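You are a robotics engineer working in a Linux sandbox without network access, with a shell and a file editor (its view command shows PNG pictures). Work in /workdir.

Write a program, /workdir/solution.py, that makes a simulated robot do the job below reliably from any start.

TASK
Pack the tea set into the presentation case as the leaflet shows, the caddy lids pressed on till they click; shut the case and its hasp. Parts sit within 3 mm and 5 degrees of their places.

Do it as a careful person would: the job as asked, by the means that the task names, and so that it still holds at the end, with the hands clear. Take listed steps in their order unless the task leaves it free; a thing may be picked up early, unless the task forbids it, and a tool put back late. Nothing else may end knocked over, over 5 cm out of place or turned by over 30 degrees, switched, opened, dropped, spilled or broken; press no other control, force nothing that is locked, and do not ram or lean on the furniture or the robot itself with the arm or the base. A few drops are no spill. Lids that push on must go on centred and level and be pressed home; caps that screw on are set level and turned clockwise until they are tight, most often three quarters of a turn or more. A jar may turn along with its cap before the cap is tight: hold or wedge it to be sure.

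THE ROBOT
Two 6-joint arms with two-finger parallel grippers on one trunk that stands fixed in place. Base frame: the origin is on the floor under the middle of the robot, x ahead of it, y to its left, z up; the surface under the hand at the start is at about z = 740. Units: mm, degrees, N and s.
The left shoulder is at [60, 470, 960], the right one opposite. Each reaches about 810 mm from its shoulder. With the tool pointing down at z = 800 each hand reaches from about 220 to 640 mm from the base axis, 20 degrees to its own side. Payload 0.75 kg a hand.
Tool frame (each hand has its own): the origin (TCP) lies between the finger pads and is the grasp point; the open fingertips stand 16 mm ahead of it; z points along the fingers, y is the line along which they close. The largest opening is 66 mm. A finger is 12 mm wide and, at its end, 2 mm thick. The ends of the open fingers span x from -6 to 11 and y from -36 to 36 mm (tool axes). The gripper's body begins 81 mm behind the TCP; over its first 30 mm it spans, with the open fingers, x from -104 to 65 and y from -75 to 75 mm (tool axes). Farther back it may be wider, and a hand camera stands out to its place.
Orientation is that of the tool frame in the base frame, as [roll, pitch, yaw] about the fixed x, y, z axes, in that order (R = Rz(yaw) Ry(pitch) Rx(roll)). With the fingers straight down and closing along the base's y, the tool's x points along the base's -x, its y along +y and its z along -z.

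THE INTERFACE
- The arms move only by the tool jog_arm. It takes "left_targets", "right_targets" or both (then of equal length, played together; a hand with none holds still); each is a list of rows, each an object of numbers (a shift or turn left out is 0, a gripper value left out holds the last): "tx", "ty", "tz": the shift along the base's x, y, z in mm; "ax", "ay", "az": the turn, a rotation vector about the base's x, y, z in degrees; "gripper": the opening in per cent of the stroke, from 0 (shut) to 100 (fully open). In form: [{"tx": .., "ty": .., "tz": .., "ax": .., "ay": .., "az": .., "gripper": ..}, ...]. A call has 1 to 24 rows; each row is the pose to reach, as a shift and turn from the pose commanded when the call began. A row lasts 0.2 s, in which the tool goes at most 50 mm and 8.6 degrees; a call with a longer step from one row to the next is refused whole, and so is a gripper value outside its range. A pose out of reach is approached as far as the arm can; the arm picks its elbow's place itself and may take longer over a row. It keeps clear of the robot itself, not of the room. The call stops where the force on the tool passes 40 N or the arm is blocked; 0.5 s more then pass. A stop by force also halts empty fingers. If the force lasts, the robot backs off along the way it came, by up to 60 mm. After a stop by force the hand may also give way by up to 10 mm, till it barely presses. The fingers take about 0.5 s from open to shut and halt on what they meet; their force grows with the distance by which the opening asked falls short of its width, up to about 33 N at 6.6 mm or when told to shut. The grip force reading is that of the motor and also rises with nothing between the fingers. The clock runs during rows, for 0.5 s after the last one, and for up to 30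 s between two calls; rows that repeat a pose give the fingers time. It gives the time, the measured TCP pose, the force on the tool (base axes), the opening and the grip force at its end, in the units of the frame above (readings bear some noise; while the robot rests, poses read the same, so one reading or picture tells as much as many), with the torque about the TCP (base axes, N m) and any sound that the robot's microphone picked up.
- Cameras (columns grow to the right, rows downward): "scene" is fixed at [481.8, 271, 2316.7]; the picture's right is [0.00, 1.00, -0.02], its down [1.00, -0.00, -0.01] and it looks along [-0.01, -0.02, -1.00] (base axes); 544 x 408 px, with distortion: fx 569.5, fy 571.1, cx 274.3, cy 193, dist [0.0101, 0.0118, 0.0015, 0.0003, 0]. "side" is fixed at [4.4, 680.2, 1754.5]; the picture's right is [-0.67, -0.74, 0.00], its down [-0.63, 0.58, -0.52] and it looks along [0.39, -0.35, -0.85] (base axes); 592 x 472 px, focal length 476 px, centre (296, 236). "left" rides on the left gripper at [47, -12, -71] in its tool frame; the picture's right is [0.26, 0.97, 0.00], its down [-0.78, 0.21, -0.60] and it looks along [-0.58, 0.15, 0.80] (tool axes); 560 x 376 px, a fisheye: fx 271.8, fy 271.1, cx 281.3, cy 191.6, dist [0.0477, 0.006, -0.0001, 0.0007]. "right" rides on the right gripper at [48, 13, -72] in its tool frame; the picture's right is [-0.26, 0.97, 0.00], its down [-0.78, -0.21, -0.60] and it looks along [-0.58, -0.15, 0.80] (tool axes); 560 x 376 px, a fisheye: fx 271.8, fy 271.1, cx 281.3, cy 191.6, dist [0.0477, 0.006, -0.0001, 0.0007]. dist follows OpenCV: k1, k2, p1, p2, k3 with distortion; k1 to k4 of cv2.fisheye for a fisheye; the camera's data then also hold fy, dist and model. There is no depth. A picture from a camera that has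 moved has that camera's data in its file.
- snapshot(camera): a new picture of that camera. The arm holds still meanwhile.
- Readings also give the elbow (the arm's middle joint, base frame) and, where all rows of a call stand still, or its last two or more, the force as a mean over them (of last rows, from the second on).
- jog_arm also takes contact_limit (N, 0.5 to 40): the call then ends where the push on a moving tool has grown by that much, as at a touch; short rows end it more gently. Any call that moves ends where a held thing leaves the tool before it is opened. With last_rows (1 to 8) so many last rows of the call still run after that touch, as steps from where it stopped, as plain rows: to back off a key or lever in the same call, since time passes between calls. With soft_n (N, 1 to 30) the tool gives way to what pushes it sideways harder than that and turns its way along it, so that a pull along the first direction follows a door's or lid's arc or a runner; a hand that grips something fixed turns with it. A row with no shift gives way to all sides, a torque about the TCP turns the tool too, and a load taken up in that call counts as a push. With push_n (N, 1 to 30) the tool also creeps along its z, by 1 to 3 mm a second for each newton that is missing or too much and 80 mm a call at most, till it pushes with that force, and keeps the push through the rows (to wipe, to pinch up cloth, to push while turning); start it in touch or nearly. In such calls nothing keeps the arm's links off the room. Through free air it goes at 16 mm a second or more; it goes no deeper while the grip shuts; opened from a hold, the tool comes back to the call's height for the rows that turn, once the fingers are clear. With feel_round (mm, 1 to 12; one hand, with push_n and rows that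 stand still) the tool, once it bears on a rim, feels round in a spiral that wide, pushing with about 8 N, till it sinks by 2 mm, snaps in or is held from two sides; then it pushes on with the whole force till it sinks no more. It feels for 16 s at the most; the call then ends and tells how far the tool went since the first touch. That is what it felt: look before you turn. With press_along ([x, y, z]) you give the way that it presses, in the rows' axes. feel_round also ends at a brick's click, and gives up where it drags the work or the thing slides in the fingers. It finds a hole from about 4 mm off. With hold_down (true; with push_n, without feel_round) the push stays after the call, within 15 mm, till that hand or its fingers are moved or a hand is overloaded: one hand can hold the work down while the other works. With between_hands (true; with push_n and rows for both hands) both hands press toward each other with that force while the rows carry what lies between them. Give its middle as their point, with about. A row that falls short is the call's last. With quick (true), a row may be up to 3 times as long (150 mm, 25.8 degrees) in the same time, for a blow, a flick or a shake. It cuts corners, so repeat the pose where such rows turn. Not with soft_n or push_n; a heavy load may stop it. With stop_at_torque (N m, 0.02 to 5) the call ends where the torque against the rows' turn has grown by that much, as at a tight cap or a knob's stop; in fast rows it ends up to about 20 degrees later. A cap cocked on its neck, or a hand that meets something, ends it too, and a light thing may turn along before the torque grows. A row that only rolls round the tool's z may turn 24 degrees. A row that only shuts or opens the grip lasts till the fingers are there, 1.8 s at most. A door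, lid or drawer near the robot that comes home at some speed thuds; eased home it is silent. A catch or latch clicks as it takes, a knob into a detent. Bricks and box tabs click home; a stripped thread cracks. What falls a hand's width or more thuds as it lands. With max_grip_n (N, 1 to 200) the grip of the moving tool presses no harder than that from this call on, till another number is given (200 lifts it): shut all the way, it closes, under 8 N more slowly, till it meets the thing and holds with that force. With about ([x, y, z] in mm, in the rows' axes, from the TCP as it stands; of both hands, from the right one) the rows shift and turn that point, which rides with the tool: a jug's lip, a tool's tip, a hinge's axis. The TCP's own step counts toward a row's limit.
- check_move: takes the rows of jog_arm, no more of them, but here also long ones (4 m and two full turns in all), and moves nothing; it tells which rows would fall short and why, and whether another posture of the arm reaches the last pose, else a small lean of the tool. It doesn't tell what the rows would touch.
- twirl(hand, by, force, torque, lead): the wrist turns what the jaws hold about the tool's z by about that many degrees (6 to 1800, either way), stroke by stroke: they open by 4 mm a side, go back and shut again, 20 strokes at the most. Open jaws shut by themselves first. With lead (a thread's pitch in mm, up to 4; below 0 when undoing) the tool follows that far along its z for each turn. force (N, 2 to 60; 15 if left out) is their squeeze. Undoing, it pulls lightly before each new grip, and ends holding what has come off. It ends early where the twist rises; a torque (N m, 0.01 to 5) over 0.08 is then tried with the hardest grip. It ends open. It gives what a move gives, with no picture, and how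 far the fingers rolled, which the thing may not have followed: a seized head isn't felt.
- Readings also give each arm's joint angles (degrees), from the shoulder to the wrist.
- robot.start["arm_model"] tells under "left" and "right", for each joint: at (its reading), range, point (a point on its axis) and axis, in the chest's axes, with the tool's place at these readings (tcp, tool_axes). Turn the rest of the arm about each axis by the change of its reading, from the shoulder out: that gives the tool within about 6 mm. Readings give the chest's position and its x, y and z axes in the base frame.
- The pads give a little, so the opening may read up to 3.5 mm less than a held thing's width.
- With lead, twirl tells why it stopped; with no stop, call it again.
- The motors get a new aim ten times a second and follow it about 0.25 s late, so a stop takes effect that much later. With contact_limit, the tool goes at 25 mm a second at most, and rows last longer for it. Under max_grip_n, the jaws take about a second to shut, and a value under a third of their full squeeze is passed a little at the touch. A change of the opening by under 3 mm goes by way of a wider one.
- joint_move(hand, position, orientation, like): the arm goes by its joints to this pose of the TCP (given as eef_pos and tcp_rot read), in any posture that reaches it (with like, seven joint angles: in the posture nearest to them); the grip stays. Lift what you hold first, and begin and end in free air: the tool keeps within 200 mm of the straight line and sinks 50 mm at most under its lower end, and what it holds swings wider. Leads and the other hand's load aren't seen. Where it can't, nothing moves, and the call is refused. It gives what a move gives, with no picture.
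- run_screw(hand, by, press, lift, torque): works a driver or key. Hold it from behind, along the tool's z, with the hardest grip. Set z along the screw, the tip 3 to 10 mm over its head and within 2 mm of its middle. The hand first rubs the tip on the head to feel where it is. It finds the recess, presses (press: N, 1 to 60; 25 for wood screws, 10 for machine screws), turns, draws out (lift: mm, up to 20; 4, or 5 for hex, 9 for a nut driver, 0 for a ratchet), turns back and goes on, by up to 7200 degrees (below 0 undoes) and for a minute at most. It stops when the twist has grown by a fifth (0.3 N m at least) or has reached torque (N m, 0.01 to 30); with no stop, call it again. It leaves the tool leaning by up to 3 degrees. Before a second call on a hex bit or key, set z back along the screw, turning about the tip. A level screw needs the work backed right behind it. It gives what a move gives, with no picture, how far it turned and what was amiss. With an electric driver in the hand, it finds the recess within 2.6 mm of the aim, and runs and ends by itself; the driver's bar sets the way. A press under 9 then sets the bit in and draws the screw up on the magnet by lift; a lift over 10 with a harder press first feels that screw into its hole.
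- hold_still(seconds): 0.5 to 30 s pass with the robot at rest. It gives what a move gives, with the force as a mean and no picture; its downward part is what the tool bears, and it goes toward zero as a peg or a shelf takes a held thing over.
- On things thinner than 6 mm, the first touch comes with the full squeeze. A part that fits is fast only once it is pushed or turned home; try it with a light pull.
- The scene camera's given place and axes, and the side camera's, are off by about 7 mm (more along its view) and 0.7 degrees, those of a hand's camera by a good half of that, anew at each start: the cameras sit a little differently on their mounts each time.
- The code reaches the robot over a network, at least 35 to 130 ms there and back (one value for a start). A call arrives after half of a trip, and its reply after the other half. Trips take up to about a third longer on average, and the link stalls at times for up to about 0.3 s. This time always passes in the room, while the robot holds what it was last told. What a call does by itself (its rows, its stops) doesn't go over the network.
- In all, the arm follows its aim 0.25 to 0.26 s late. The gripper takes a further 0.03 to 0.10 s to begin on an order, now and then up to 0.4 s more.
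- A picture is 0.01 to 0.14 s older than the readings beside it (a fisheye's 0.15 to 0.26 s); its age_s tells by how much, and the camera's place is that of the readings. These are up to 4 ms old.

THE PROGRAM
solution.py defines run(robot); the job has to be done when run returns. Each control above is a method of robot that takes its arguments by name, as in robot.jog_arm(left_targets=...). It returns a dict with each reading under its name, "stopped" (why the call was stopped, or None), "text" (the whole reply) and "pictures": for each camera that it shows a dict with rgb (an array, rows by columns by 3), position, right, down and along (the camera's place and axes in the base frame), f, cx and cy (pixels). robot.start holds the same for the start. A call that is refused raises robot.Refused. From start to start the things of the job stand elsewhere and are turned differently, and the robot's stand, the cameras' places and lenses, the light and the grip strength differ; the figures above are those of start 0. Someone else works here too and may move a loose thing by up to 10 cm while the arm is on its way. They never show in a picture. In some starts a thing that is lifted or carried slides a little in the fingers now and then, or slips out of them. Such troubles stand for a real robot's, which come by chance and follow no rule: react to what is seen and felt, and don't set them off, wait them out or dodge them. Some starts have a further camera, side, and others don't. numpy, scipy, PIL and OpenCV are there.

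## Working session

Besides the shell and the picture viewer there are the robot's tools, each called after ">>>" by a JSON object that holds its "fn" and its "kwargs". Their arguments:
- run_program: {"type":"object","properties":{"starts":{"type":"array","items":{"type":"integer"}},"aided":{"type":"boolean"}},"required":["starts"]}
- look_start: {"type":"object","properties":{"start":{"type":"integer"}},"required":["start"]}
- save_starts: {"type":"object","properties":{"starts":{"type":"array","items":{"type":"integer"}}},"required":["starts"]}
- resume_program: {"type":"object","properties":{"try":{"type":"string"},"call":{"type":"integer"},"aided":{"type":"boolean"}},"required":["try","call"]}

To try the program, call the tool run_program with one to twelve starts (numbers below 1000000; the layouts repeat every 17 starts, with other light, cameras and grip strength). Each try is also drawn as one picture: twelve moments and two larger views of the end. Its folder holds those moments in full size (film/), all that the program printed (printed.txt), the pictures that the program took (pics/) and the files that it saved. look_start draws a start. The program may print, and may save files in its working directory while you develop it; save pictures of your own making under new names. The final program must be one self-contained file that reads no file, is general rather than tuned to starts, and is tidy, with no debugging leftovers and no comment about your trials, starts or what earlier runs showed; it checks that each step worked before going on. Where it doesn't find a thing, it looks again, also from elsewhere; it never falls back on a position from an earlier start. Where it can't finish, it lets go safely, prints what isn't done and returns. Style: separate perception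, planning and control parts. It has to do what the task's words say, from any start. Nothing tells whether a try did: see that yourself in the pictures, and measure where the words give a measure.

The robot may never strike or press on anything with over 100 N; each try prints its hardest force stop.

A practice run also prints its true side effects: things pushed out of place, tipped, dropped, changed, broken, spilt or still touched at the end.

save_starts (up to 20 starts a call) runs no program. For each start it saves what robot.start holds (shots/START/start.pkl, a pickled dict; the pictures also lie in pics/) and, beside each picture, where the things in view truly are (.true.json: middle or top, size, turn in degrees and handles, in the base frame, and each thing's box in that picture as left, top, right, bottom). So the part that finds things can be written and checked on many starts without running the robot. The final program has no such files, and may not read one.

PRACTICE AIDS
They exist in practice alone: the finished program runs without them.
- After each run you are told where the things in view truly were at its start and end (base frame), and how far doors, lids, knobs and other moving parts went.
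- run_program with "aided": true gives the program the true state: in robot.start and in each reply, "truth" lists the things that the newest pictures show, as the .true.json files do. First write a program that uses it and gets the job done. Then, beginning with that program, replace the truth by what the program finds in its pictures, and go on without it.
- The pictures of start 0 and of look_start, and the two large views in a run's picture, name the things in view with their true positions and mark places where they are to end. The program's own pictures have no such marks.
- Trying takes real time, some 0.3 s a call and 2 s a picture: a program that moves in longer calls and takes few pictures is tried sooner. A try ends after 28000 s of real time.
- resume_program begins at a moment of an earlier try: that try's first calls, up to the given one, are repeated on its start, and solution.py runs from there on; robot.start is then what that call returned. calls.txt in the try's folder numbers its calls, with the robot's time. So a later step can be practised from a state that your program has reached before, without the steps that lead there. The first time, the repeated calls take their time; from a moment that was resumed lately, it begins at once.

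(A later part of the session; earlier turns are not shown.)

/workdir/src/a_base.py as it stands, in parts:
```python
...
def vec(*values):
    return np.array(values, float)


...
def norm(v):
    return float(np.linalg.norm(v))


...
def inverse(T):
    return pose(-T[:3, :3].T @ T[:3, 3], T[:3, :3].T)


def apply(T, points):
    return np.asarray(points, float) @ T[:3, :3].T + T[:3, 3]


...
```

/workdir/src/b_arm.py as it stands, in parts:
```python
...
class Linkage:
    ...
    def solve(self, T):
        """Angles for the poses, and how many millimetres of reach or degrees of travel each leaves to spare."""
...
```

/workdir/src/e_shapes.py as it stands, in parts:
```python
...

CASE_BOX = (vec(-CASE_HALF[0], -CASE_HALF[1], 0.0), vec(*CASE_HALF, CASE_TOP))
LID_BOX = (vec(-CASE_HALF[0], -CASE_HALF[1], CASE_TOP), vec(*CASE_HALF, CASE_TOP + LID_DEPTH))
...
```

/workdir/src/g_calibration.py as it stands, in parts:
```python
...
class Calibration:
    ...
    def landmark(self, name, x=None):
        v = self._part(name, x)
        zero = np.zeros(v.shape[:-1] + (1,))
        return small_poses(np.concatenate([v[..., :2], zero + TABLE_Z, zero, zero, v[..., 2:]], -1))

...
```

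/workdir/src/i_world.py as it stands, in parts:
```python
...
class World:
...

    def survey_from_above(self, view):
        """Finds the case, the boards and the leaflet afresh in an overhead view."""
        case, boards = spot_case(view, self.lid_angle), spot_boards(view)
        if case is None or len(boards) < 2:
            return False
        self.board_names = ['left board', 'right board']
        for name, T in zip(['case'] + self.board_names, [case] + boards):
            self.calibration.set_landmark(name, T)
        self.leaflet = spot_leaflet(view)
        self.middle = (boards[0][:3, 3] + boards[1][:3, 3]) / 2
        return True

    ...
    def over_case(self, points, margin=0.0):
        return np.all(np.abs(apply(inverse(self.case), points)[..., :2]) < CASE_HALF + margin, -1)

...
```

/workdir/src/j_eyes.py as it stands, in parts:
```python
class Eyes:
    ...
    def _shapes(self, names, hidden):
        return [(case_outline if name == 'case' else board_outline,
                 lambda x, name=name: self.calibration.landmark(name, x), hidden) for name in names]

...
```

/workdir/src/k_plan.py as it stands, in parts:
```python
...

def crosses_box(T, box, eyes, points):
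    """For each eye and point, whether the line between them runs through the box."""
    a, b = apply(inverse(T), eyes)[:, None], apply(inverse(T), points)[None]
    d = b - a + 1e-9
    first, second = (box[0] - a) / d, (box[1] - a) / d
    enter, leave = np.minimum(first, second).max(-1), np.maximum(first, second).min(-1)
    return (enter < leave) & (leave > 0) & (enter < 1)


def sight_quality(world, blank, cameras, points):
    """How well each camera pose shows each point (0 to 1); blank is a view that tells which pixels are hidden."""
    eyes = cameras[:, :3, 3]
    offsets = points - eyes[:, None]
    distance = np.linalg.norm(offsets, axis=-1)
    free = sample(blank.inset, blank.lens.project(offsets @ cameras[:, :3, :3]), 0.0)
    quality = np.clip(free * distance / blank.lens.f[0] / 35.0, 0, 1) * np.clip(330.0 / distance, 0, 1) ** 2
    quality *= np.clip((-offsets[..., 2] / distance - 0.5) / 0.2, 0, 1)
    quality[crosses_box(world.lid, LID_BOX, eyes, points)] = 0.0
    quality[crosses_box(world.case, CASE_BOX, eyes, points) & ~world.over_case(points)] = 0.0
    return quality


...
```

```bash
cd /workdir && cat src/m_control.py src/n_rig.py exp/rec.py exp/e8.py dev.py
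```

```text
# ======================================================================
# Control: moving a soft arm accurately
# ======================================================================

ROW_KEYS = ('tx', 'ty', 'tz', 'ax', 'ay', 'az')


class Arm:
    """Takes a tool to true poses. Each joint trails its command by a bias, and by a dead band against its motion."""

    DEAD_BAND = vec(0.16, 0.76, 0.42, 0.12, 0.18, 0.14)

    def __init__(self, robot, side, calibration):
        self.robot, self.side, self.calibration = robot, side, calibration
        self.linkage = calibration.linkages[side]
        self.command = read_pose(robot.start, side)
        self.bias = np.zeros(6)
        self.take(robot.start)

    def take(self, reading):
        self.angles = self.linkage.solve(read_pose(reading, self.side))[0]
        self.gap = reading[self.side + '_finger_gap']
        self.force = np.array(reading[self.side + '_force'], float)
        self.calibration.travel(self.side, self.angles)

    @property
    def pose(self):
        return self.calibration.tool(self.side, self.angles)

    def send(self, commands, **options):
        """Plays commanded poses; gap sets the fingers' opening (mm) from the first row on."""
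        gap = options.pop('gap', None)
        extra = {} if gap is None else {'gripper': float(np.clip(100.0 * gap / FULL_GAP, 0.0, 100.0))}
        commands = [T for a, b in zip([self.command] + commands, commands) for T in between(a, b, 48.0, 8.3)]
        for first in range(0, len(commands), 24):
            chunk = commands[first:first + 24]
            rows = [dict(zip(ROW_KEYS, difference(T, self.command).tolist()), **extra) for T in chunk]
            reply = self.robot.jog_arm(**{self.side + '_targets': rows}, **options)
            self.take(reply)
            self.command = read_pose(reply, self.side) if reply['stopped'] else chunk[-1]
            if reply['stopped']:
                break
        return reply

    def follow(self, path, pace=(36.0, 7.0), free=True, rest=1, **options):
        """Moves through true poses. Only a free move, which touches nothing, tells of the joints' bias."""
        path = [T for a, b in zip([self.pose] + list(path), path) for T in between(a, b, *pace)]
        goals = self.calibration.angles_for(self.side, np.array(path))[0]
        begin, lead, leads = self.angles, np.zeros(6), []
        for step in np.diff(np.vstack([begin, goals]), axis=0):
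            lead = np.clip(lead + 14.0 * step * self.DEAD_BAND, -self.DEAD_BAND, self.DEAD_BAND)
            leads.append(lead)
        aims = np.clip(goals + self.bias + leads, self.linkage.limits[:, 0] + 0.2, self.linkage.limits[:, 1] - 0.2)
        commands = list(self.linkage.tool(aims))
        reply = self.send(commands + commands[-1:] * rest, **options)
        if free and not reply['stopped']:
            lag = aims[-1] - self.angles
            slid = (np.abs(lead) > 0.95 * self.DEAD_BAND) & (np.abs(self.angles - begin) > 0.06)
            seen = np.where(slid, lag - lead, np.clip(self.bias, lag - self.DEAD_BAND, lag + self.DEAD_BAND))
            self.bias += (seen - self.bias) * (0.85 if norm(self.angles - begin) > 15.0 else 0.5)
        return reply

    def miss(self, T, point=(0.0, 0.0, 0.0)):
        """How far a point of the tool is from where it is with the tool at T."""
        return apply(self.pose, point) - apply(T, point)

    def settle(self, T, tolerance, point=(0.0, 0.0, 0.0), tries=4):
        """Corrects the pose till the point is within the tolerance, or twice that in height."""
        for _ in range(tries):
            if norm(self.miss(T, point) * vec(1, 1, 0.5)) < tolerance:
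                break
            self.follow([T], rest=2)
        return norm(self.miss(T, point) * vec(1, 1, 0.5))

    def set_gap(self, gap, **options):
        return self.send([self.command] * 3, gap=gap, **options)


class Rig:
    """Both arms, with their cameras, in the world."""

    def __init__(self, robot):
        self.robot = robot
        self.calibration = Calibration(robot.start, {side: Linkage(robot.start, side) for side in SIDES})
        self.world = World(self.calibration)
        self.eyes = Eyes(robot, self.world)
        self.arms = [Arm(robot, side, self.calibration) for side in SIDES]

    def other(self, arm):
        return self.arms[arm is self.arms[0]]

    def parking_pose(self, arm):
        y = self.world.middle[1]
        point = vec(330.0, max(y + 380.0, 430.0) if arm.side == 'left' else max(y - 480.0, -470.0), 960.0)
        return pose(point, tool_axes(arm.linkage.azimuth(point)))

    def solids_for(self, arm, but=()):
        """All that the arm has to keep clear of, the other hand as it is parked included."""
        return self.world.solids(but) + [block((-125, -80, -240), (65, 80, 20), self.parking_pose(self.other(arm)))]

    def is_parked(self, arm):
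        return norm(arm.miss(self.parking_pose(arm))) < 30.0

    def park(self, arm):
        if not self.is_parked(arm):
            idle = block((-125, -80, -240), (65, 80, 20), self.other(arm).pose)
            self._go(arm, self.parking_pose(arm), hand_balls(FULL_GAP), self.world.solids() + [idle], gap=FULL_GAP)

    def travel(self, arm, goal, **options):
        """Takes the empty hand to a pose, after the other one has made way."""
        self.park(self.other(arm))
        self._go(arm, goal, hand_balls(max(arm.gap, options.get('gap', 0.0))), self.solids_for(arm), **options)

    def _go(self, arm, goal, balls, solids, **options):
        for margin in (12.0, 5.0):
            route = plan_route(arm.linkage, arm.pose, goal, balls, solids, margin)
            if route is not None:
                stopped = arm.follow(route, rest=2, **options)['stopped']
                if stopped:
                    raise Trouble('the %s arm was stopped on its way: %s' % (arm.side, stopped))
                return
        raise Trouble('the %s arm finds no free way' % arm.side)

    def get_bearings(self):
        """Moves the hands aside and finds the case and the boards; gives the view from above."""
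        if not self.world.survey_from_above(self.eyes.overhead(self.robot.start['pictures']['scene'])):
            raise Trouble('the case or a board is not in sight')
        for arm in self.arms:
            self.park(arm)
        return self.eyes.find_landmarks()

    def survey(self, points, need, heights=(930.0, 1000.0), most=16):
        """Takes views till each point has been shown as well as it needs; gives the views."""
        options = []
        for arm in self.arms:
            poses = viewpoints(arm.linkage, heights)
            poses = poses[arm_room(arm.linkage, poses, hand_balls(FULL_GAP), self.solids_for(arm)) > 25.0]
            cameras = poses @ self.calibration.mount(arm.side)
            qualities = [sight_quality(self.world, self.eyes.blank[arm.side], cameras[i:i + 100], points)
                         for i in range(0, len(poses), 100)]
            options += [(arm, T, quality) for T, quality in zip(poses, np.concatenate(qualities))]
        qualities = np.array([option[2] for option in options])
        places = np.array([option[1][:3, 3] for option in options])
        chosen, need, enough = [], np.array(need, float), 0.015 * np.sum(need)
        while len(chosen) < most:
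            gains = np.minimum(qualities, need) @ np.minimum(need, 1.5)
            if gains.max() < enough:
                break
            best = gains.argmax()
            chosen.append(options[best][:2])
            need = np.maximum(need - qualities[best], 0.0)
            nearby = np.linalg.norm(places - places[best], axis=1) < 90.0
            qualities[nearby] *= np.where(qualities[best] > 0.2, 0.2, 1.0)
        views = []
        for arm in sorted(self.arms, key=self.is_parked):
            poses = [T for owner, T in chosen if owner is arm]
            while poses:
                nearest = np.argmin([norm(arm.linkage.solve(T)[0] - arm.angles) for T in poses])
                self.travel(arm, poses.pop(nearest), gap=FULL_GAP)
                views.append(self.eyes.look(arm))
        for view in views:
            view.place(self.world.case @ inverse(view.case) @ view.T)
        return views

    def busy_points(self, view):
        """Points of the work area that an overhead view does not show to be bare."""
        chart = Chart(view, TABLE_Z + 15.0)
        busy = np.uint8(~among(chart.labels, (TABLE, BOARD)))
        busy = cv2.dilate(cv2.morphologyEx(busy, cv2.MORPH_OPEN, np.ones((3, 3))), np.ones((5, 5)))
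        points = chart.points[::5, ::5][busy[::5, ::5] > 0]
        return points[self.world.in_work_area(points) & ~self.world.over_case(points, 15.0)]

# ---------------- development wrapper (not part of the final program)
import pickle as _pickle
np.set_printoptions(suppress=True, precision=1, linewidth=200)
_LOGF = open('log.txt', 'w')
def say(*a):
    print(*a, file=_LOGF, flush=True)
class Recorder:
    def __init__(s, robot):
        s._r = robot; s.start = robot.start; s.Refused = robot.Refused; s.n = 0; s.last = robot.start
        s._f = open('calls.pkl', 'wb'); s._put('start', {}, robot.start)
    def _put(s, name, kw, o):
        o = dict(o)
        if o.get('pictures'):
            o['pictures'] = {c: dict(p, rgb=cv2.imencode('.png', np.asarray(p['rgb'])[..., :3], [cv2.IMWRITE_PNG_COMPRESSION, 1])[1].tobytes()) for c, p in o['pictures'].items()}
        _pickle.dump((name, kw, o), s._f); s._f.flush()
    def __getattr__(s, name):
        f = getattr(s._r, name)
        def call(**kw):
            o = f(**kw); s.n += 1; s._put(name, kw, o); s.last = o
            extra = {k: v for k, v in o.items() if not k.startswith(('left_', 'right_', 'chest')) and k not in ('text', 'pictures', 'truth', 'time_s') and 'allow a turn' not in k and v}
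            if extra: say('   call', s.n, name, extra)
            return o
        return call
    def note(s, kind, **k):
        _pickle.dump(('note', dict(k, kind=kind, n=s.n), {}), s._f); s._f.flush()

def run(robot):
    robot = Recorder(robot); t0 = time.process_time()
    rig = Rig(robot); top = rig.get_bearings(); pts = rig.busy_points(top); say(len(pts), time.process_time() - t0)
    views = rig.survey(pts, np.full(len(pts), 2.0))
    for v in views: say(v.tool[:3, 3], {k: np.round(x).tolist() for k, x in v.support.items()})
    say(time.process_time() - t0)
import sys,glob,json,pickle,os
def load_src(*names):
    g={}
    for n in names or sorted(glob.glob('/workdir/src/*.py')):
        exec(compile(open(n).read(),n,'exec'),g)
    return g
def shot(i): return pickle.load(open(f'/workdir/shots/{i}/start.pkl','rb'))
def shot_truth(i):
    d={}
    for f in glob.glob(f'/workdir/shots/{i}/pics/*.true.json'):
        for t in json.load(open(f))['things']: d[(t['name'],tuple(t['centre']))]=t
    return list(d.values())
import numpy as np, cv2
np.set_printoptions(suppress=True,precision=2,linewidth=200)
def log_of(run): return pickle.load(open(f'/workdir/runs/{run}/log.pkl','rb'))
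def ortho(g,pic,T,F,xr,yr,z,s=3):
    xs=np.arange(xr[0],xr[1],1/s); ys=np.arange(yr[1],yr[0],-1/s)
    X,Y=np.meshgrid(xs,ys); P=np.stack([X,Y,0*X+z],-1)
    uv=g['Lens'](pic).project(g['apply'](g['inverse'](T)@F,P)).astype(np.float32)
    return cv2.remap(np.ascontiguousarray(pic['rgb'][...,::-1]),uv[...,0],uv[...,1],cv2.INTER_CUBIC)
def grid(im,xr,yr,s,step=20,col=(255,255,255)):
    o=im.copy()
    for x in range(int(np.ceil(xr[0]/step))*step,int(xr[1]),step):
        u=int(round((x-xr[0])*s)); cv2.line(o,(u,0),(u,o.shape[0]),col,1); cv2.putText(im,str(x),(u+1,10),0,0.35,(0,255,255))
    for y in range(int(np.ceil(yr[0]/step))*step,int(yr[1]),step):
        v=int(round((yr[1]-y)*s)); cv2.line(o,(0,v),(o.shape[1],v),col,1); cv2.putText(im,str(y),(1,v-1),0,0.35,(0,255,255))
    return cv2.addWeighted(im,0.8,o,0.2,0)
PAL=np.array([[0,0,0],[70,100,60],[200,200,200],[120,170,220],[0,220,255],[0,120,140],[30,70,160],[60,0,255],[0,90,255],[0,255,0],[0,150,90],[160,30,30],[255,150,60]],np.uint8)
def cal_of(g,run):
    D=pickle.load(open(f'/workdir/exp/cal_{run}.pkl','rb'))
    for r in D['views']:
        r['view']=g['View'](r['pic'],r['T'],r['G']); r['view'].hidden=r['hidden']
    return D
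def gaze(g,v,p,half,n=240,up=(0,0,1)):
    "pinhole crop looking at p; returns image and projector"
    z=g['unit'](p-v.eye); x=np.cross(z,up); x=g['unit'](x if np.linalg.norm(x)>.05 else np.cross(z,[1,0,0])); y=np.cross(z,x); d=np.linalg.norm(p-v.eye)
    s=(np.arange(n)+.5)/n*2*half-half; P=p+s[None,:,None]*x+s[:,None,None]*y
    uv=v.project(P).astype(np.float32); im=cv2.remap(np.ascontiguousarray(v.raw[...,::-1]),uv[...,0],uv[...,1],cv2.INTER_CUBIC)
    def pr(Q):
        q=Q-v.eye; q=q*(d/(q@z))[...,None]; return np.stack([(q@x+half)/2/half*n-.5,(q@y+half)/2/half*n-.5],-1)
    return im,pr
def calls_of(run,decode=True):
    f=open(run if '/' in run else f'/workdir/runs/{run}/calls.pkl','rb')
    while True:
        try: name,kw,o=pickle.load(f)
        except (EOFError,pickle.UnpicklingError): return
        if decode:
            for p in (o.get('pictures') or {}).values(): p['rgb']=cv2.imdecode(np.frombuffer(p['rgb'],np.uint8),1)
        yield name,kw,o
class Replay:
    class Refused(Exception): pass
    def __init__(s,run):
        s.it=(c for c in calls_of(run) if c[0]!='note'); s.start=next(s.it)[2]; s.n=0; s.last=s.start
    def note(s,*a,**k): pass
    def __getattr__(s,name):
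        def call(**kw):
            n,k,o=next(s.it); s.n+=1; s.last=o
            assert n==name,(s.n,n,name)
            return o
        return call
```

View /workdir/start0/pics/000_scene.png

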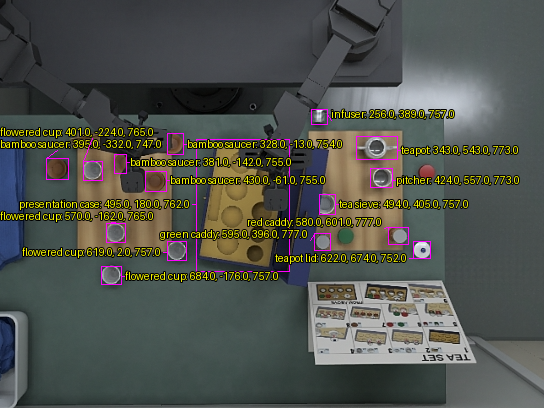

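View /workdir/start0/pics/000_side.png

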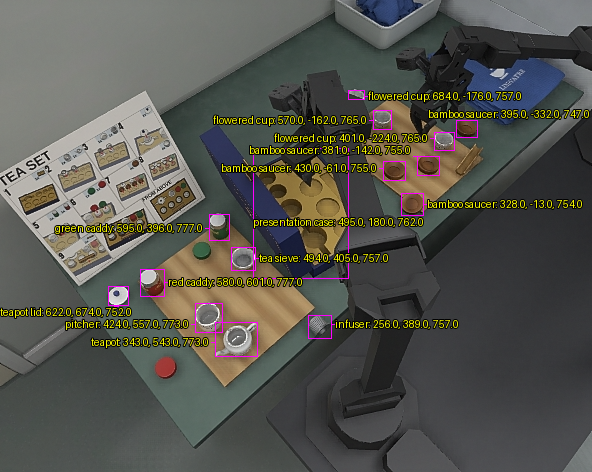

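```bash
cd /workdir && cat runs/011_start0/log.txt runs/011_start16/log.txt; ls runs/011_start0 runs/011_start0/film; cat exp/v1.py exp/v2.py mont.py
```

```text
411 4.182526622999999
[ 281.5  357.  1002.2] {'case': [239.0, 249.0], 'left board': [61.0, 95.0]}
[294.8 494.3 993.9] {'case': [62.0, 295.0], 'left board': [89.0, 95.0], 'right board': [20.0, 38.0]}
[443.6 435.3 998.4] {'case': [7.0, 233.0], 'left board': [67.0, 77.0], 'right board': [21.0, 33.0]}
[506.9 511.2 930.2] {'case': [0.0, 80.0], 'left board': [59.0, 70.0]}
[579.3 420.  997.8] {'case': [8.0, 186.0], 'left board': [39.0, 45.0]}
[397.1 -13.8 994.8] {'right board': [91.0, 105.0]}
[ 310.1  -65.9 1005.6] {'case': [151.0, 156.0], 'left board': [0.0, 16.0], 'right board': [92.0, 106.0]}
[ 438.2  439.1 1000.3] {'case': [0.0, 32.0], 'left board': [64.0, 90.0]}
[425.8 568.5 928.9] {'left board': [50.0, 56.0]}
[ 376.4 -254.5  996.4] {'case': [51.0, 52.0], 'right board': [92.0, 104.0]}
[ 495.  -354.   927.8] {'right board': [30.0, 30.0]}
[ 485.1 -166.9  997.3] {'case': [97.0, 99.0], 'right board': [68.0, 71.0]}
8.615226582
524 4.507853541
[282.9 149.4 994.9] {'left board': [85.0, 107.0]}
[321.4 105.4 926.5] {'case': [22.0, 26.0], 'left board': [94.0, 103.0]}
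[248.2  58.7 999.3] {'case': [195.0, 231.0], 'left board': [83.0, 94.0], 'right board': [1.0, 12.0]}
[543.3 133.5 927.3] {'case': [140.0, 157.0], 'left board': [39.0, 44.0]}
[ 300.6 -459.3 1002.8] {'case': [4.0, 32.0], 'right board': [92.0, 106.0]}
[ 255.4 -332.7 1000. ] {'case': [323.0, 352.0], 'left board': [27.0, 33.0], 'right board': [71.0, 89.0]}
[ 508.8 -430.6  991.5] {'case': [59.0, 127.0], 'right board': [57.0, 61.0]}
[ 576.7 -515.3  996.9] {'case': [4.0, 146.0], 'right board': [50.0, 50.0]}
[ 645.3 -519.3  928.1] {'case': [0.0, 68.0], 'right board': [28.0, 28.0]}
[ 646.4 -416.7 1000.3] {'case': [6.0, 165.0], 'right board': [9.0, 9.0]}
[ 531.3 -691.7  998.9] {'right board': [14.0, 18.0]}
[ 438.5 -503.9 1005.6] {'right board': [58.0, 69.0]}
8.370745916
runs/011_start0:
calls.pkl
calls.txt
film
film.png
log.txt
pics
printed.txt
solution.py

runs/011_start0/film:
00_0s.png
01_6s.png
02_10s.png
03_18s.png
04_23s.png
05_31s.png
06_31s.png
07_38s.png
08_44s.png
09_51s.png
10_60s.png
11_63s.png
from dev import *
from mont import mont
ims=[]
for name,kw,o in calls_of(sys.argv[1]):
    if name=='snapshot': last=list(o['pictures'].values())[0]['rgb'][...,::-1]
    if name=='note' and kw.get('tag') in sys.argv[4:]: ims.append(np.ascontiguousarray(last))
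mont(ims,'v/a.png',int(sys.argv[2]),float(sys.argv[3]))
from dev import *
g=load_src(); globals().update(g)
from mont import mont
def views(run,tags=None):
    for name,kw,o in calls_of(run):
        if name=='snapshot': last=list(o['pictures'].values())[0]
        if name=='note' and kw['kind']=='view' and (tags is None or kw.get('tag') in tags):
            v=View(last,kw['T']); v.note=kw; yield v
if __name__=='__main__':
    ims=[]
    for v in list(views('008_start3',['hand']))[:3]:
        T=v.note['other']['right']; n=v.note
        z=unit((v.eye-T[:3,3])*[1,1,0]); ax=np.argmax(np.abs(z@T[:3,:2])); 
        h=T[:3,1-ax]; F=np.eye(4); F[:3,0]=h; F[:3,1]=-T[:3,2]; F[:3,2]=np.cross(F[:3,0],F[:3,1]); F[:3,3]=T[:3,3]
        pic=dict(rgb=np.uint8(np.clip(v.raw*2.2,0,255)))
        xs=np.arange(-130,130,1/2.2); ys=np.arange(240,-30,-1/2.2); X,Y=np.meshgrid(xs,ys); uv=v.project(apply(F,np.stack([X,Y,0*X],-1))).astype(np.float32)
        im=cv2.remap(np.ascontiguousarray(pic['rgb'][...,::-1]),uv[...,0],uv[...,1],cv2.INTER_CUBIC); ims.append(grid(im,(-130,130),(-30,240),2.2)); print(ax,apply(inverse(T),v.eye))
    mont(ims,'v/a.png',3,1)
import sys,cv2,numpy as np
def mont(files,out,cols=2,scale=1.0,label=True):
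    ims=[]
    for f in files:
        im=cv2.imread(f) if isinstance(f,str) else f
        im=cv2.resize(im,None,fx=scale,fy=scale,interpolation=cv2.INTER_CUBIC if scale>1 else cv2.INTER_AREA)
        if label and isinstance(f,str): cv2.putText(im,f.split('/')[-1][:-4],(4,14),0,0.5,(0,255,255),1)
        ims.append(im)
    h=max(i.shape[0] for i in ims); w=max(i.shape[1] for i in ims)
    rows=(len(ims)+cols-1)//cols
    M=np.zeros((rows*h,cols*w,3),np.uint8)
    for k,i in enumerate(ims): M[k//cols*h:k//cols*h+i.shape[0],k%cols*w:k%cols*w+i.shape[1]]=i
    cv2.imwrite(out,M)
if __name__=='__main__':
    mont(sys.argv[4:],sys.argv[1],int(sys.argv[2]),float(sys.argv[3]))
```

```bash
cd /workdir && python3 - <<'E'
import re
def sub(f,a,b):
    s=open(f).read(); assert s.count(a)==1,(f,a,s.count(a)); open(f,'w').write(s.replace(a,b))
s=open('src/k_plan.py').read()
i=s.index('def crosses_box'); j=s.index('def sight_quality')
open('src/k_plan.py','w').write(s[:i]+s[j:])
sub('src/e_shapes.py','CASE_BOX = (','''def crosses_box(T, box, eyes, points, margin=0.0):
    """For each eye and point, whether the line between them runs through the box."""
    a, b = apply(inverse(T), eyes)[..., None, :], apply(inverse(T), points)
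    d = b - a + 1e-9
    first, second = (box[0] - margin - a) / d, (box[1] + margin - a) / d
    enter, leave = np.minimum(first, second).max(-1), np.maximum(first, second).min(-1)
    return (enter < leave) & (leave > 0) & (enter < 1)


CASE_BOX = (''')
sub('src/i_world.py','    def survey_from_above','''    def behind_case(self, eye, points, margin=0.0):
        """Whether the lid, or for points beside it the case's lower half, stands in the line of sight."""
        return crosses_box(self.lid, LID_BOX, eye, points, margin) | (
            crosses_box(self.case, CASE_BOX, eye, points, margin) & ~self.over_case(points, 1.0))

    def landmark_outline(self, name, eye):
        """The edges of a landmark, in its own frame, that the case leaves in sight."""
        edges = (case_outline if name == 'case' else board_outline)(eye)
        T = self.calibration.landmark(name)
        return edges[~self.behind_case(apply(T, eye), apply(T, edges.point), 2.5)]

    def survey_from_above''')
sub('src/k_plan.py','''    quality[crosses_box(world.lid, LID_BOX, eyes, points)] = 0.0
    quality[crosses_box(world.case, CASE_BOX, eyes, points) & ~world.over_case(points)] = 0.0
    return quality''','''    return quality * ~world.behind_case(eyes, points)''')
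sub('src/j_eyes.py','''        return [(case_outline if name == 'case' else board_outline,
''','''        return [(lambda eye, name=name: self.world.landmark_outline(name, eye),
''')
sub('src/n_rig.py','norm(arm.linkage.solve(T)[0] - arm.angles) for','norm((arm.linkage.solve(T)[0] - arm.angles) * vec(2, 2, 2, 1, 1, 0.5)) for')
E
./build exp/rec.py exp/e8.py
```

```text
1719 solution.py
```

>>> {"fn": "run_program", "kwargs": {"starts": [1,2,3,4,5,6,7,8], "aided": true}}

```text
start 1: the program ran to its end; ended at 60 s after 28 calls; force stops 0; side effects: none; picture: runs/012_start1/film.png
truly, at the start (base frame, mm): presentation case middle [555.0, 80.0, 762.0], turned -13.0 degrees; teapot middle [444.0, 445.0, 773.0], turned -3.0 degrees; infuser middle [291.0, 316.0, 764.0], turned 53.0 degrees; teapot lid middle [568.0, 570.0, 752.0], turned 3.0 degrees; pitcher middle [555.0, 394.0, 773.0], turned 172.0 degrees; tea sieve middle [466.0, 360.0, 757.0], turned -124.0 degrees; red caddy middle [581.0, 461.0, 777.0], turned 5.0 degrees; green caddy middle [390.0, 310.0, 777.0], turned 172.0 degrees; bamboo saucer middle [280.0, -289.0, 752.0], turned -88.0 degrees; flowered cup middle [463.0, -98.0, 760.0], turned 158.0 degrees; bamboo saucer middle [429.0, -257.0, 755.0], turned 161.0 degrees; flowered cup middle [615.0, -284.0, 765.0], turned -9.0 degrees; bamboo saucer middle [309.0, 145.0, 747.0], turned -135.0 degrees; flowered cup middle [711.0, -183.0, 757.0], turned -163.0 degrees; bamboo saucer middle [383.0, -342.0, 755.0], turned -178.0 degrees; flowered cup middle [407.0, -441.0, 757.0], turned 106.0 degrees
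truly, at the end (base frame, mm): presentation case middle [555.0, 80.0, 762.0], turned -13.0 degrees; teapot middle [444.0, 445.0, 773.0], turned -3.0 degrees; infuser middle [291.0, 316.0, 764.0], turned 53.0 degrees; teapot lid middle [568.0, 570.0, 752.0], turned 3.0 degrees; pitcher middle [555.0, 394.0, 773.0], turned 172.0 degrees; tea sieve middle [466.0, 360.0, 757.0], turned -124.0 degrees; red caddy middle [581.0, 461.0, 777.0], turned 5.0 degrees; green caddy middle [390.0, 310.0, 777.0], turned 172.0 degrees; bamboo saucer middle [280.0, -289.0, 752.0], turned -88.0 degrees; flowered cup middle [463.0, -98.0, 760.0], turned 158.0 degrees; bamboo saucer middle [429.0, -257.0, 755.0], turned 161.0 degrees; flowered cup middle [615.0, -284.0, 765.0], turned -9.0 degrees; bamboo saucer middle [309.0, 145.0, 747.0], turned -135.0 degrees; flowered cup middle [711.0, -183.0, 757.0], turned -163.0 degrees; bamboo saucer middle [383.0, -342.0, 755.0], turned -178.0 degrees; flowered cup middle [407.0, -441.0, 757.0], turned 106.0 degrees

start 2: the program ran to its end; ended at 61 s after 29 calls; force stops 0; side effects: none; picture: runs/012_start2/film.png
truly, at the start (base frame, mm): presentation case middle [589.0, 69.0, 762.0], turned 10.0 degrees; teapot middle [468.0, 587.0, 765.0], turned -178.0 degrees; infuser middle [483.0, 262.0, 764.0], turned 94.0 degrees; teapot lid middle [292.0, 313.0, 760.0], turned -73.0 degrees; pitcher middle [331.0, 576.0, 765.0], turned -131.0 degrees; tea sieve middle [322.0, 172.0, 749.0], turned 132.0 degrees; red caddy middle [584.0, 303.0, 777.0], turned -26.0 degrees; green caddy middle [293.0, 380.0, 777.0], turned 95.0 degrees; bamboo saucer middle [551.0, -339.0, 755.0], turned 54.0 degrees; flowered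 cup middle [335.0, -46.0, 757.0], turned -35.0 degrees; bamboo saucer middle [296.0, -313.0, 755.0], turned 132.0 degrees; flowered cup middle [529.0, -445.0, 757.0], turned -9.0 degrees; bamboo saucer middle [514.0, -177.0, 755.0], turned 8.0 degrees; flowered cup middle [330.0, -222.0, 765.0], turned -14.0 degrees; bamboo saucer middle [447.0, -333.0, 755.0], turned 143.0 degrees; flowered cup middle [714.0, -213.0, 757.0], turned 158.0 degrees
truly, at the end (base frame, mm): presentation case middle [589.0, 69.0, 762.0], turned 10.0 degrees; teapot middle [468.0, 587.0, 765.0], turned -178.0 degrees; infuser middle [483.0, 262.0, 764.0], turned 94.0 degrees; teapot lid middle [292.0, 313.0, 760.0], turned -73.0 degrees; pitcher middle [331.0, 576.0, 765.0], turned -131.0 degrees; tea sieve middle [322.0, 172.0, 749.0], turned 132.0 degrees; red caddy middle [584.0, 303.0, 777.0], turned -26.0 degrees; green caddy middle [293.0, 380.0, 777.0], turned 95.0 degrees; bamboo saucer middle [551.0, -339.0, 755.0], turned 54.0 degrees; flowered cup middle [335.0, -46.0, 757.0], turned -35.0 degrees; bamboo saucer middle [296.0, -313.0, 755.0], turned 132.0 degrees; flowered cup middle [529.0, -445.0, 757.0], turned -9.0 degrees; bamboo saucer middle [514.0, -177.0, 755.0], turned 8.0 degrees; flowered cup middle [330.0, -222.0, 765.0], turned -14.0 degrees; bamboo saucer middle [447.0, -333.0, 755.0], turned 143.0 degrees; flowered cup middle [714.0, -213.0, 757.0], turned 158.0 degrees

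start 3: the program ran to its end; ended at 63 s after 32 calls; force stops 0; side effects: none; picture: runs/012_start3/film.png
truly, at the start (base frame, mm): presentation case middle [521.0, 20.0, 762.0], turned -90.0 degrees; teapot middle [356.0, 286.0, 773.0], turned -147.0 degrees; infuser middle [598.0, 255.0, 764.0], turned 56.0 degrees; teapot lid middle [506.0, 322.0, 760.0], turned -47.0 degrees; pitcher middle [406.0, 383.0, 773.0], turned 7.0 degrees; tea sieve middle [598.0, 532.0, 749.0], turned 171.0 degrees; red caddy middle [586.0, 393.0, 777.0], turned 163.0 degrees; green caddy middle [318.0, 392.0, 769.0], turned 156.0 degrees; bamboo saucer middle [512.0, -291.0, 755.0], turned -178.0 degrees; flowered cup middle [348.0, -109.0, 757.0], turned 157.0 degrees; bamboo saucer middle [379.0, -334.0, 755.0], turned 75.0 degrees; flowered cup middle [765.0, -260.0, 757.0], turned 16.0 degrees; bamboo saucer middle [527.0, -199.0, 755.0], turned -45.0 degrees; flowered cup middle [312.0, -240.0, 759.0], turned -35.0 degrees; bamboo saucer middle [638.0, -409.0, 755.0], turned 30.0 degrees; flowered cup middle [535.0, -456.0, 759.0], turned 0.0 degrees
truly, at the end (base frame, mm): presentation case middle [521.0, 20.0, 762.0], turned -90.0 degrees; teapot middle [356.0, 286.0, 773.0], turned -147.0 degrees; infuser middle [598.0, 255.0, 764.0], turned 56.0 degrees; teapot lid middle [506.0, 322.0, 760.0], turned -47.0 degrees; pitcher middle [406.0, 383.0, 773.0], turned 7.0 degrees; tea sieve middle [598.0, 532.0, 749.0], turned 171.0 degrees; red caddy middle [586.0, 393.0, 777.0], turned 163.0 degrees; green caddy middle [318.0, 392.0, 769.0], turned 156.0 degrees; bamboo saucer middle [512.0, -291.0, 755.0], turned -178.0 degrees; flowered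 cup middle [348.0, -109.0, 757.0], turned 157.0 degrees; bamboo saucer middle [379.0, -334.0, 755.0], turned 75.0 degrees; flowered cup middle [765.0, -260.0, 757.0], turned 16.0 degrees; bamboo saucer middle [527.0, -199.0, 755.0], turned -45.0 degrees; flowered cup middle [312.0, -240.0, 759.0], turned -35.0 degrees; bamboo saucer middle [638.0, -409.0, 755.0], turned 30.0 degrees; flowered cup middle [535.0, -456.0, 759.0], turned 0.0 degrees

start 4: the program ran to its end; ended at 56 s after 30 calls; force stops 0; side effects: none; picture: runs/012_start4/film.png
truly, at the start (base frame, mm): presentation case middle [544.0, 14.0, 762.0], turned -87.0 degrees; teapot middle [355.0, 380.0, 773.0], turned 176.0 degrees; infuser middle [329.0, 175.0, 756.0], turned -148.0 degrees; teapot lid middle [659.0, 247.0, 760.0], turned 9.0 degrees; pitcher middle [468.0, 525.0, 765.0], turned -10.0 degrees; tea sieve middle [359.0, 91.0, 749.0], turned -154.0 degrees; red caddy middle [450.0, 220.0, 777.0], turned -176.0 degrees; green caddy middle [448.0, 361.0, 777.0], turned -180.0 degrees; bamboo saucer middle [342.0, -76.0, 747.0], turned 111.0 degrees; flowered cup middle [311.0, -163.0, 759.0], turned -117.0 degrees; bamboo saucer middle [479.0, -321.0, 755.0], turned -110.0 degrees; flowered cup middle [699.0, -421.0, 759.0], turned 57.0 degrees; bamboo saucer middle [452.0, -207.0, 755.0], turned 177.0 degrees; flowered cup middle [607.0, -259.0, 765.0], turned 98.0 degrees; bamboo saucer middle [544.0, -474.0, 747.0], turned -44.0 degrees; flowered cup middle [348.0, -295.0, 765.0], turned -81.0 degrees
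truly, at the end (base frame, mm): presentation case middle [544.0, 14.0, 762.0], turned -87.0 degrees; teapot middle [355.0, 380.0, 773.0], turned 176.0 degrees; infuser middle [329.0, 175.0, 756.0], turned -148.0 degrees; teapot lid middle [659.0, 247.0, 760.0], turned 9.0 degrees; pitcher middle [468.0, 525.0, 765.0], turned -10.0 degrees; tea sieve middle [359.0, 91.0, 749.0], turned -154.0 degrees; red caddy middle [450.0, 220.0, 777.0], turned -176.0 degrees; green caddy middle [448.0, 361.0, 777.0], turned -180.0 degrees; bamboo saucer middle [342.0, -76.0, 747.0], turned 111.0 degrees; flowered cup middle [311.0, -163.0, 759.0], turned -117.0 degrees; bamboo saucer middle [479.0, -321.0, 755.0], turned -110.0 degrees; flowered cup middle [699.0, -421.0, 759.0], turned 57.0 degrees; bamboo saucer middle [452.0, -207.0, 755.0], turned 177.0 degrees; flowered cup middle [607.0, -259.0, 765.0], turned 98.0 degrees; bamboo saucer middle [544.0, -474.0, 747.0], turned -44.0 degrees; flowered cup middle [348.0, -295.0, 765.0], turned -81.0 degrees

start 5: the program ran to its end; ended at 61 s after 32 calls; force stops 0; side effects: none; picture: runs/012_start5/film.png
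truly, at the start (base frame, mm): presentation case middle [502.0, 116.0, 762.0], turned -21.0 degrees; teapot middle [324.0, 444.0, 773.0], turned -74.0 degrees; infuser middle [278.0, 329.0, 760.0], turned -44.0 degrees; teapot lid middle [467.0, 332.0, 760.0], turned 111.0 degrees; pitcher middle [433.0, 626.0, 765.0], turned 110.0 degrees; tea sieve middle [540.0, 628.0, 749.0], turned 158.0 degrees; red caddy middle [496.0, 416.0, 777.0], turned 72.0 degrees; green caddy middle [592.0, 417.0, 777.0], turned -77.0 degrees; bamboo saucer middle [378.0, -112.0, 755.0], turned 168.0 degrees; flowered cup middle [660.0, -206.0, 759.0], turned 91.0 degrees; bamboo saucer middle [338.0, -236.0, 755.0], turned 116.0 degrees; flowered cup middle [561.0, -220.0, 765.0], turned 142.0 degrees; bamboo saucer middle [587.0, -306.0, 755.0], turned 145.0 degrees; flowered cup middle [640.0, -97.0, 757.0], turned 77.0 degrees; bamboo saucer middle [463.0, -264.0, 755.0], turned -52.0 degrees; flowered cup middle [378.0, -387.0, 757.0], turned -65.0 degrees
truly, at the end (base frame, mm): presentation case middle [502.0, 116.0, 762.0], turned -21.0 degrees; teapot middle [324.0, 444.0, 773.0], turned -74.0 degrees; infuser middle [278.0, 329.0, 760.0], turned -44.0 degrees; teapot lid middle [467.0, 332.0, 760.0], turned 111.0 degrees; pitcher middle [433.0, 626.0, 765.0], turned 110.0 degrees; tea sieve middle [540.0, 628.0, 749.0], turned 158.0 degrees; red caddy middle [496.0, 416.0, 777.0], turned 72.0 degrees; green caddy middle [592.0, 417.0, 777.0], turned -77.0 degrees; bamboo saucer middle [378.0, -112.0, 755.0], turned 168.0 degrees; flowered cup middle [660.0, -206.0, 759.0], turned 91.0 degrees; bamboo saucer middle [338.0, -236.0, 755.0], turned 116.0 degrees; flowered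 cup middle [561.0, -220.0, 765.0], turned 142.0 degrees; bamboo saucer middle [587.0, -306.0, 755.0], turned 145.0 degrees; flowered cup middle [640.0, -97.0, 757.0], turned 77.0 degrees; bamboo saucer middle [463.0, -264.0, 755.0], turned -52.0 degrees; flowered cup middle [378.0, -387.0, 757.0], turned -65.0 degrees

start 6: the program ran to its end; ended at 52 s after 30 calls; force stops 0; side effects: none; picture: runs/012_start6/film.png
truly, at the start (base frame, mm): presentation case middle [566.0, 143.0, 762.0], turned 175.0 degrees; teapot middle [445.0, 588.0, 773.0], turned -163.0 degrees; infuser middle [428.0, 456.0, 764.0], turned -47.0 degrees; teapot lid middle [516.0, 371.0, 760.0], turned 2.0 degrees; pitcher middle [616.0, 382.0, 773.0], turned 14.0 degrees; tea sieve middle [351.0, 479.0, 757.0], turned -91.0 degrees; red caddy middle [447.0, 386.0, 777.0], turned 16.0 degrees; green caddy middle [617.0, 454.0, 777.0], turned -100.0 degrees; bamboo saucer middle [369.0, -102.0, 755.0], turned -6.0 degrees; flowered cup middle [487.0, -137.0, 765.0], turned 10.0 degrees; bamboo saucer middle [360.0, -188.0, 755.0], turned 152.0 degrees; flowered cup middle [374.0, -283.0, 765.0], turned -149.0 degrees; bamboo saucer middle [592.0, -314.0, 755.0], turned 75.0 degrees; flowered cup middle [603.0, -112.0, 765.0], turned 145.0 degrees; bamboo saucer middle [546.0, -230.0, 755.0], turned 107.0 degrees; flowered cup middle [722.0, -200.0, 757.0], turned 136.0 degrees
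truly, at the end (base frame, mm): presentation case middle [566.0, 143.0, 762.0], turned 175.0 degrees; teapot middle [445.0, 588.0, 773.0], turned -163.0 degrees; infuser middle [428.0, 456.0, 764.0], turned -47.0 degrees; teapot lid middle [516.0, 371.0, 760.0], turned 2.0 degrees; pitcher middle [616.0, 382.0, 773.0], turned 14.0 degrees; tea sieve middle [351.0, 479.0, 757.0], turned -91.0 degrees; red caddy middle [447.0, 386.0, 777.0], turned 16.0 degrees; green caddy middle [617.0, 454.0, 777.0], turned -100.0 degrees; bamboo saucer middle [369.0, -102.0, 755.0], turned -6.0 degrees; flowered cup middle [487.0, -137.0, 765.0], turned 10.0 degrees; bamboo saucer middle [360.0, -188.0, 755.0], turned 152.0 degrees; flowered cup middle [374.0, -283.0, 765.0], turned -149.0 degrees; bamboo saucer middle [592.0, -314.0, 755.0], turned 75.0 degrees; flowered cup middle [603.0, -112.0, 765.0], turned 145.0 degrees; bamboo saucer middle [546.0, -230.0, 755.0], turned 107.0 degrees; flowered cup middle [722.0, -200.0, 757.0], turned 136.0 degrees

start 7: the program ran to its end; ended at 49 s after 26 calls; force stops 0; side effects: none; picture: runs/012_start7/film.png
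truly, at the start (base frame, mm): presentation case middle [551.0, 23.0, 762.0], turned 21.0 degrees; teapot middle [312.0, 347.0, 773.0], turned -179.0 degrees; infuser middle [295.0, 175.0, 759.0], turned 28.0 degrees; teapot lid middle [301.0, 115.0, 752.0], turned 34.0 degrees; pitcher middle [333.0, 489.0, 769.0], turned 39.0 degrees; tea sieve middle [587.0, 526.0, 749.0], turned -126.0 degrees; red caddy middle [468.0, 358.0, 777.0], turned -55.0 degrees; green caddy middle [537.0, 277.0, 777.0], turned 105.0 degrees; bamboo saucer middle [294.0, -20.0, 747.0], turned -131.0 degrees; flowered cup middle [441.0, -273.0, 765.0], turned 95.0 degrees; bamboo saucer middle [432.0, -180.0, 755.0], turned -5.0 degrees; flowered cup middle [270.0, -354.0, 760.0], turned -131.0 degrees; bamboo saucer middle [716.0, -321.0, 747.0], turned -174.0 degrees; flowered cup middle [531.0, -303.0, 765.0], turned 88.0 degrees; bamboo saucer middle [372.0, -436.0, 754.0], turned 165.0 degrees; flowered cup middle [325.0, -229.0, 765.0], turned -146.0 degrees
truly, at the end (base frame, mm): presentation case middle [551.0, 23.0, 762.0], turned 21.0 degrees; teapot middle [312.0, 347.0, 773.0], turned -179.0 degrees; infuser middle [295.0, 175.0, 759.0], turned 28.0 degrees; teapot lid middle [301.0, 115.0, 752.0], turned 34.0 degrees; pitcher middle [333.0, 489.0, 769.0], turned 39.0 degrees; tea sieve middle [587.0, 526.0, 749.0], turned -126.0 degrees; red caddy middle [468.0, 358.0, 777.0], turned -55.0 degrees; green caddy middle [537.0, 277.0, 777.0], turned 105.0 degrees; bamboo saucer middle [294.0, -20.0, 747.0], turned -131.0 degrees; flowered cup middle [441.0, -273.0, 765.0], turned 95.0 degrees; bamboo saucer middle [432.0, -180.0, 755.0], turned -5.0 degrees; flowered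 cup middle [270.0, -354.0, 760.0], turned -131.0 degrees; bamboo saucer middle [716.0, -321.0, 747.0], turned -174.0 degrees; flowered cup middle [531.0, -303.0, 765.0], turned 88.0 degrees; bamboo saucer middle [372.0, -436.0, 754.0], turned 165.0 degrees; flowered cup middle [325.0, -229.0, 765.0], turned -146.0 degrees

start 8: the program ran to its end; ended at 48 s after 28 calls; force stops 0; side effects: none; picture: runs/012_start8/film.png
truly, at the start (base frame, mm): presentation case middle [482.0, 10.0, 762.0], turned -175.0 degrees; teapot middle [278.0, 377.0, 770.0], turned -99.0 degrees; infuser middle [304.0, 240.0, 764.0], turned -138.0 degrees; teapot lid middle [392.0, 204.0, 757.0], turned -66.0 degrees; pitcher middle [524.0, 514.0, 765.0], turned -174.0 degrees; tea sieve middle [600.0, 273.0, 757.0], turned -17.0 degrees; red caddy middle [397.0, 419.0, 777.0], turned 86.0 degrees; green caddy middle [514.0, 378.0, 777.0], turned 132.0 degrees; bamboo saucer middle [319.0, -221.0, 755.0], turned -170.0 degrees; flowered cup middle [560.0, -418.0, 765.0], turned 81.0 degrees; bamboo saucer middle [341.0, -317.0, 755.0], turned 83.0 degrees; flowered cup middle [569.0, -341.0, 765.0], turned 34.0 degrees; bamboo saucer middle [537.0, -208.0, 755.0], turned 59.0 degrees; flowered cup middle [364.0, -487.0, 757.0], turned 111.0 degrees; bamboo saucer middle [459.0, -369.0, 755.0], turned -15.0 degrees; flowered cup middle [725.0, -252.0, 757.0], turned 93.0 degrees
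truly, at the end (base frame, mm): presentation case middle [482.0, 10.0, 762.0], turned -175.0 degrees; teapot middle [278.0, 377.0, 770.0], turned -99.0 degrees; infuser middle [304.0, 240.0, 764.0], turned -138.0 degrees; teapot lid middle [392.0, 204.0, 757.0], turned -66.0 degrees; pitcher middle [524.0, 514.0, 765.0], turned -174.0 degrees; tea sieve middle [600.0, 273.0, 757.0], turned -17.0 degrees; red caddy middle [397.0, 419.0, 777.0], turned 86.0 degrees; green caddy middle [514.0, 378.0, 777.0], turned 132.0 degrees; bamboo saucer middle [319.0, -221.0, 755.0], turned -170.0 degrees; flowered cup middle [560.0, -418.0, 765.0], turned 81.0 degrees; bamboo saucer middle [341.0, -317.0, 755.0], turned 83.0 degrees; flowered cup middle [569.0, -341.0, 765.0], turned 34.0 degrees; bamboo saucer middle [537.0, -208.0, 755.0], turned 59.0 degrees; flowered cup middle [364.0, -487.0, 757.0], turned 111.0 degrees; bamboo saucer middle [459.0, -369.0, 755.0], turned -15.0 degrees; flowered cup middle [725.0, -252.0, 757.0], turned 93.0 degrees
```

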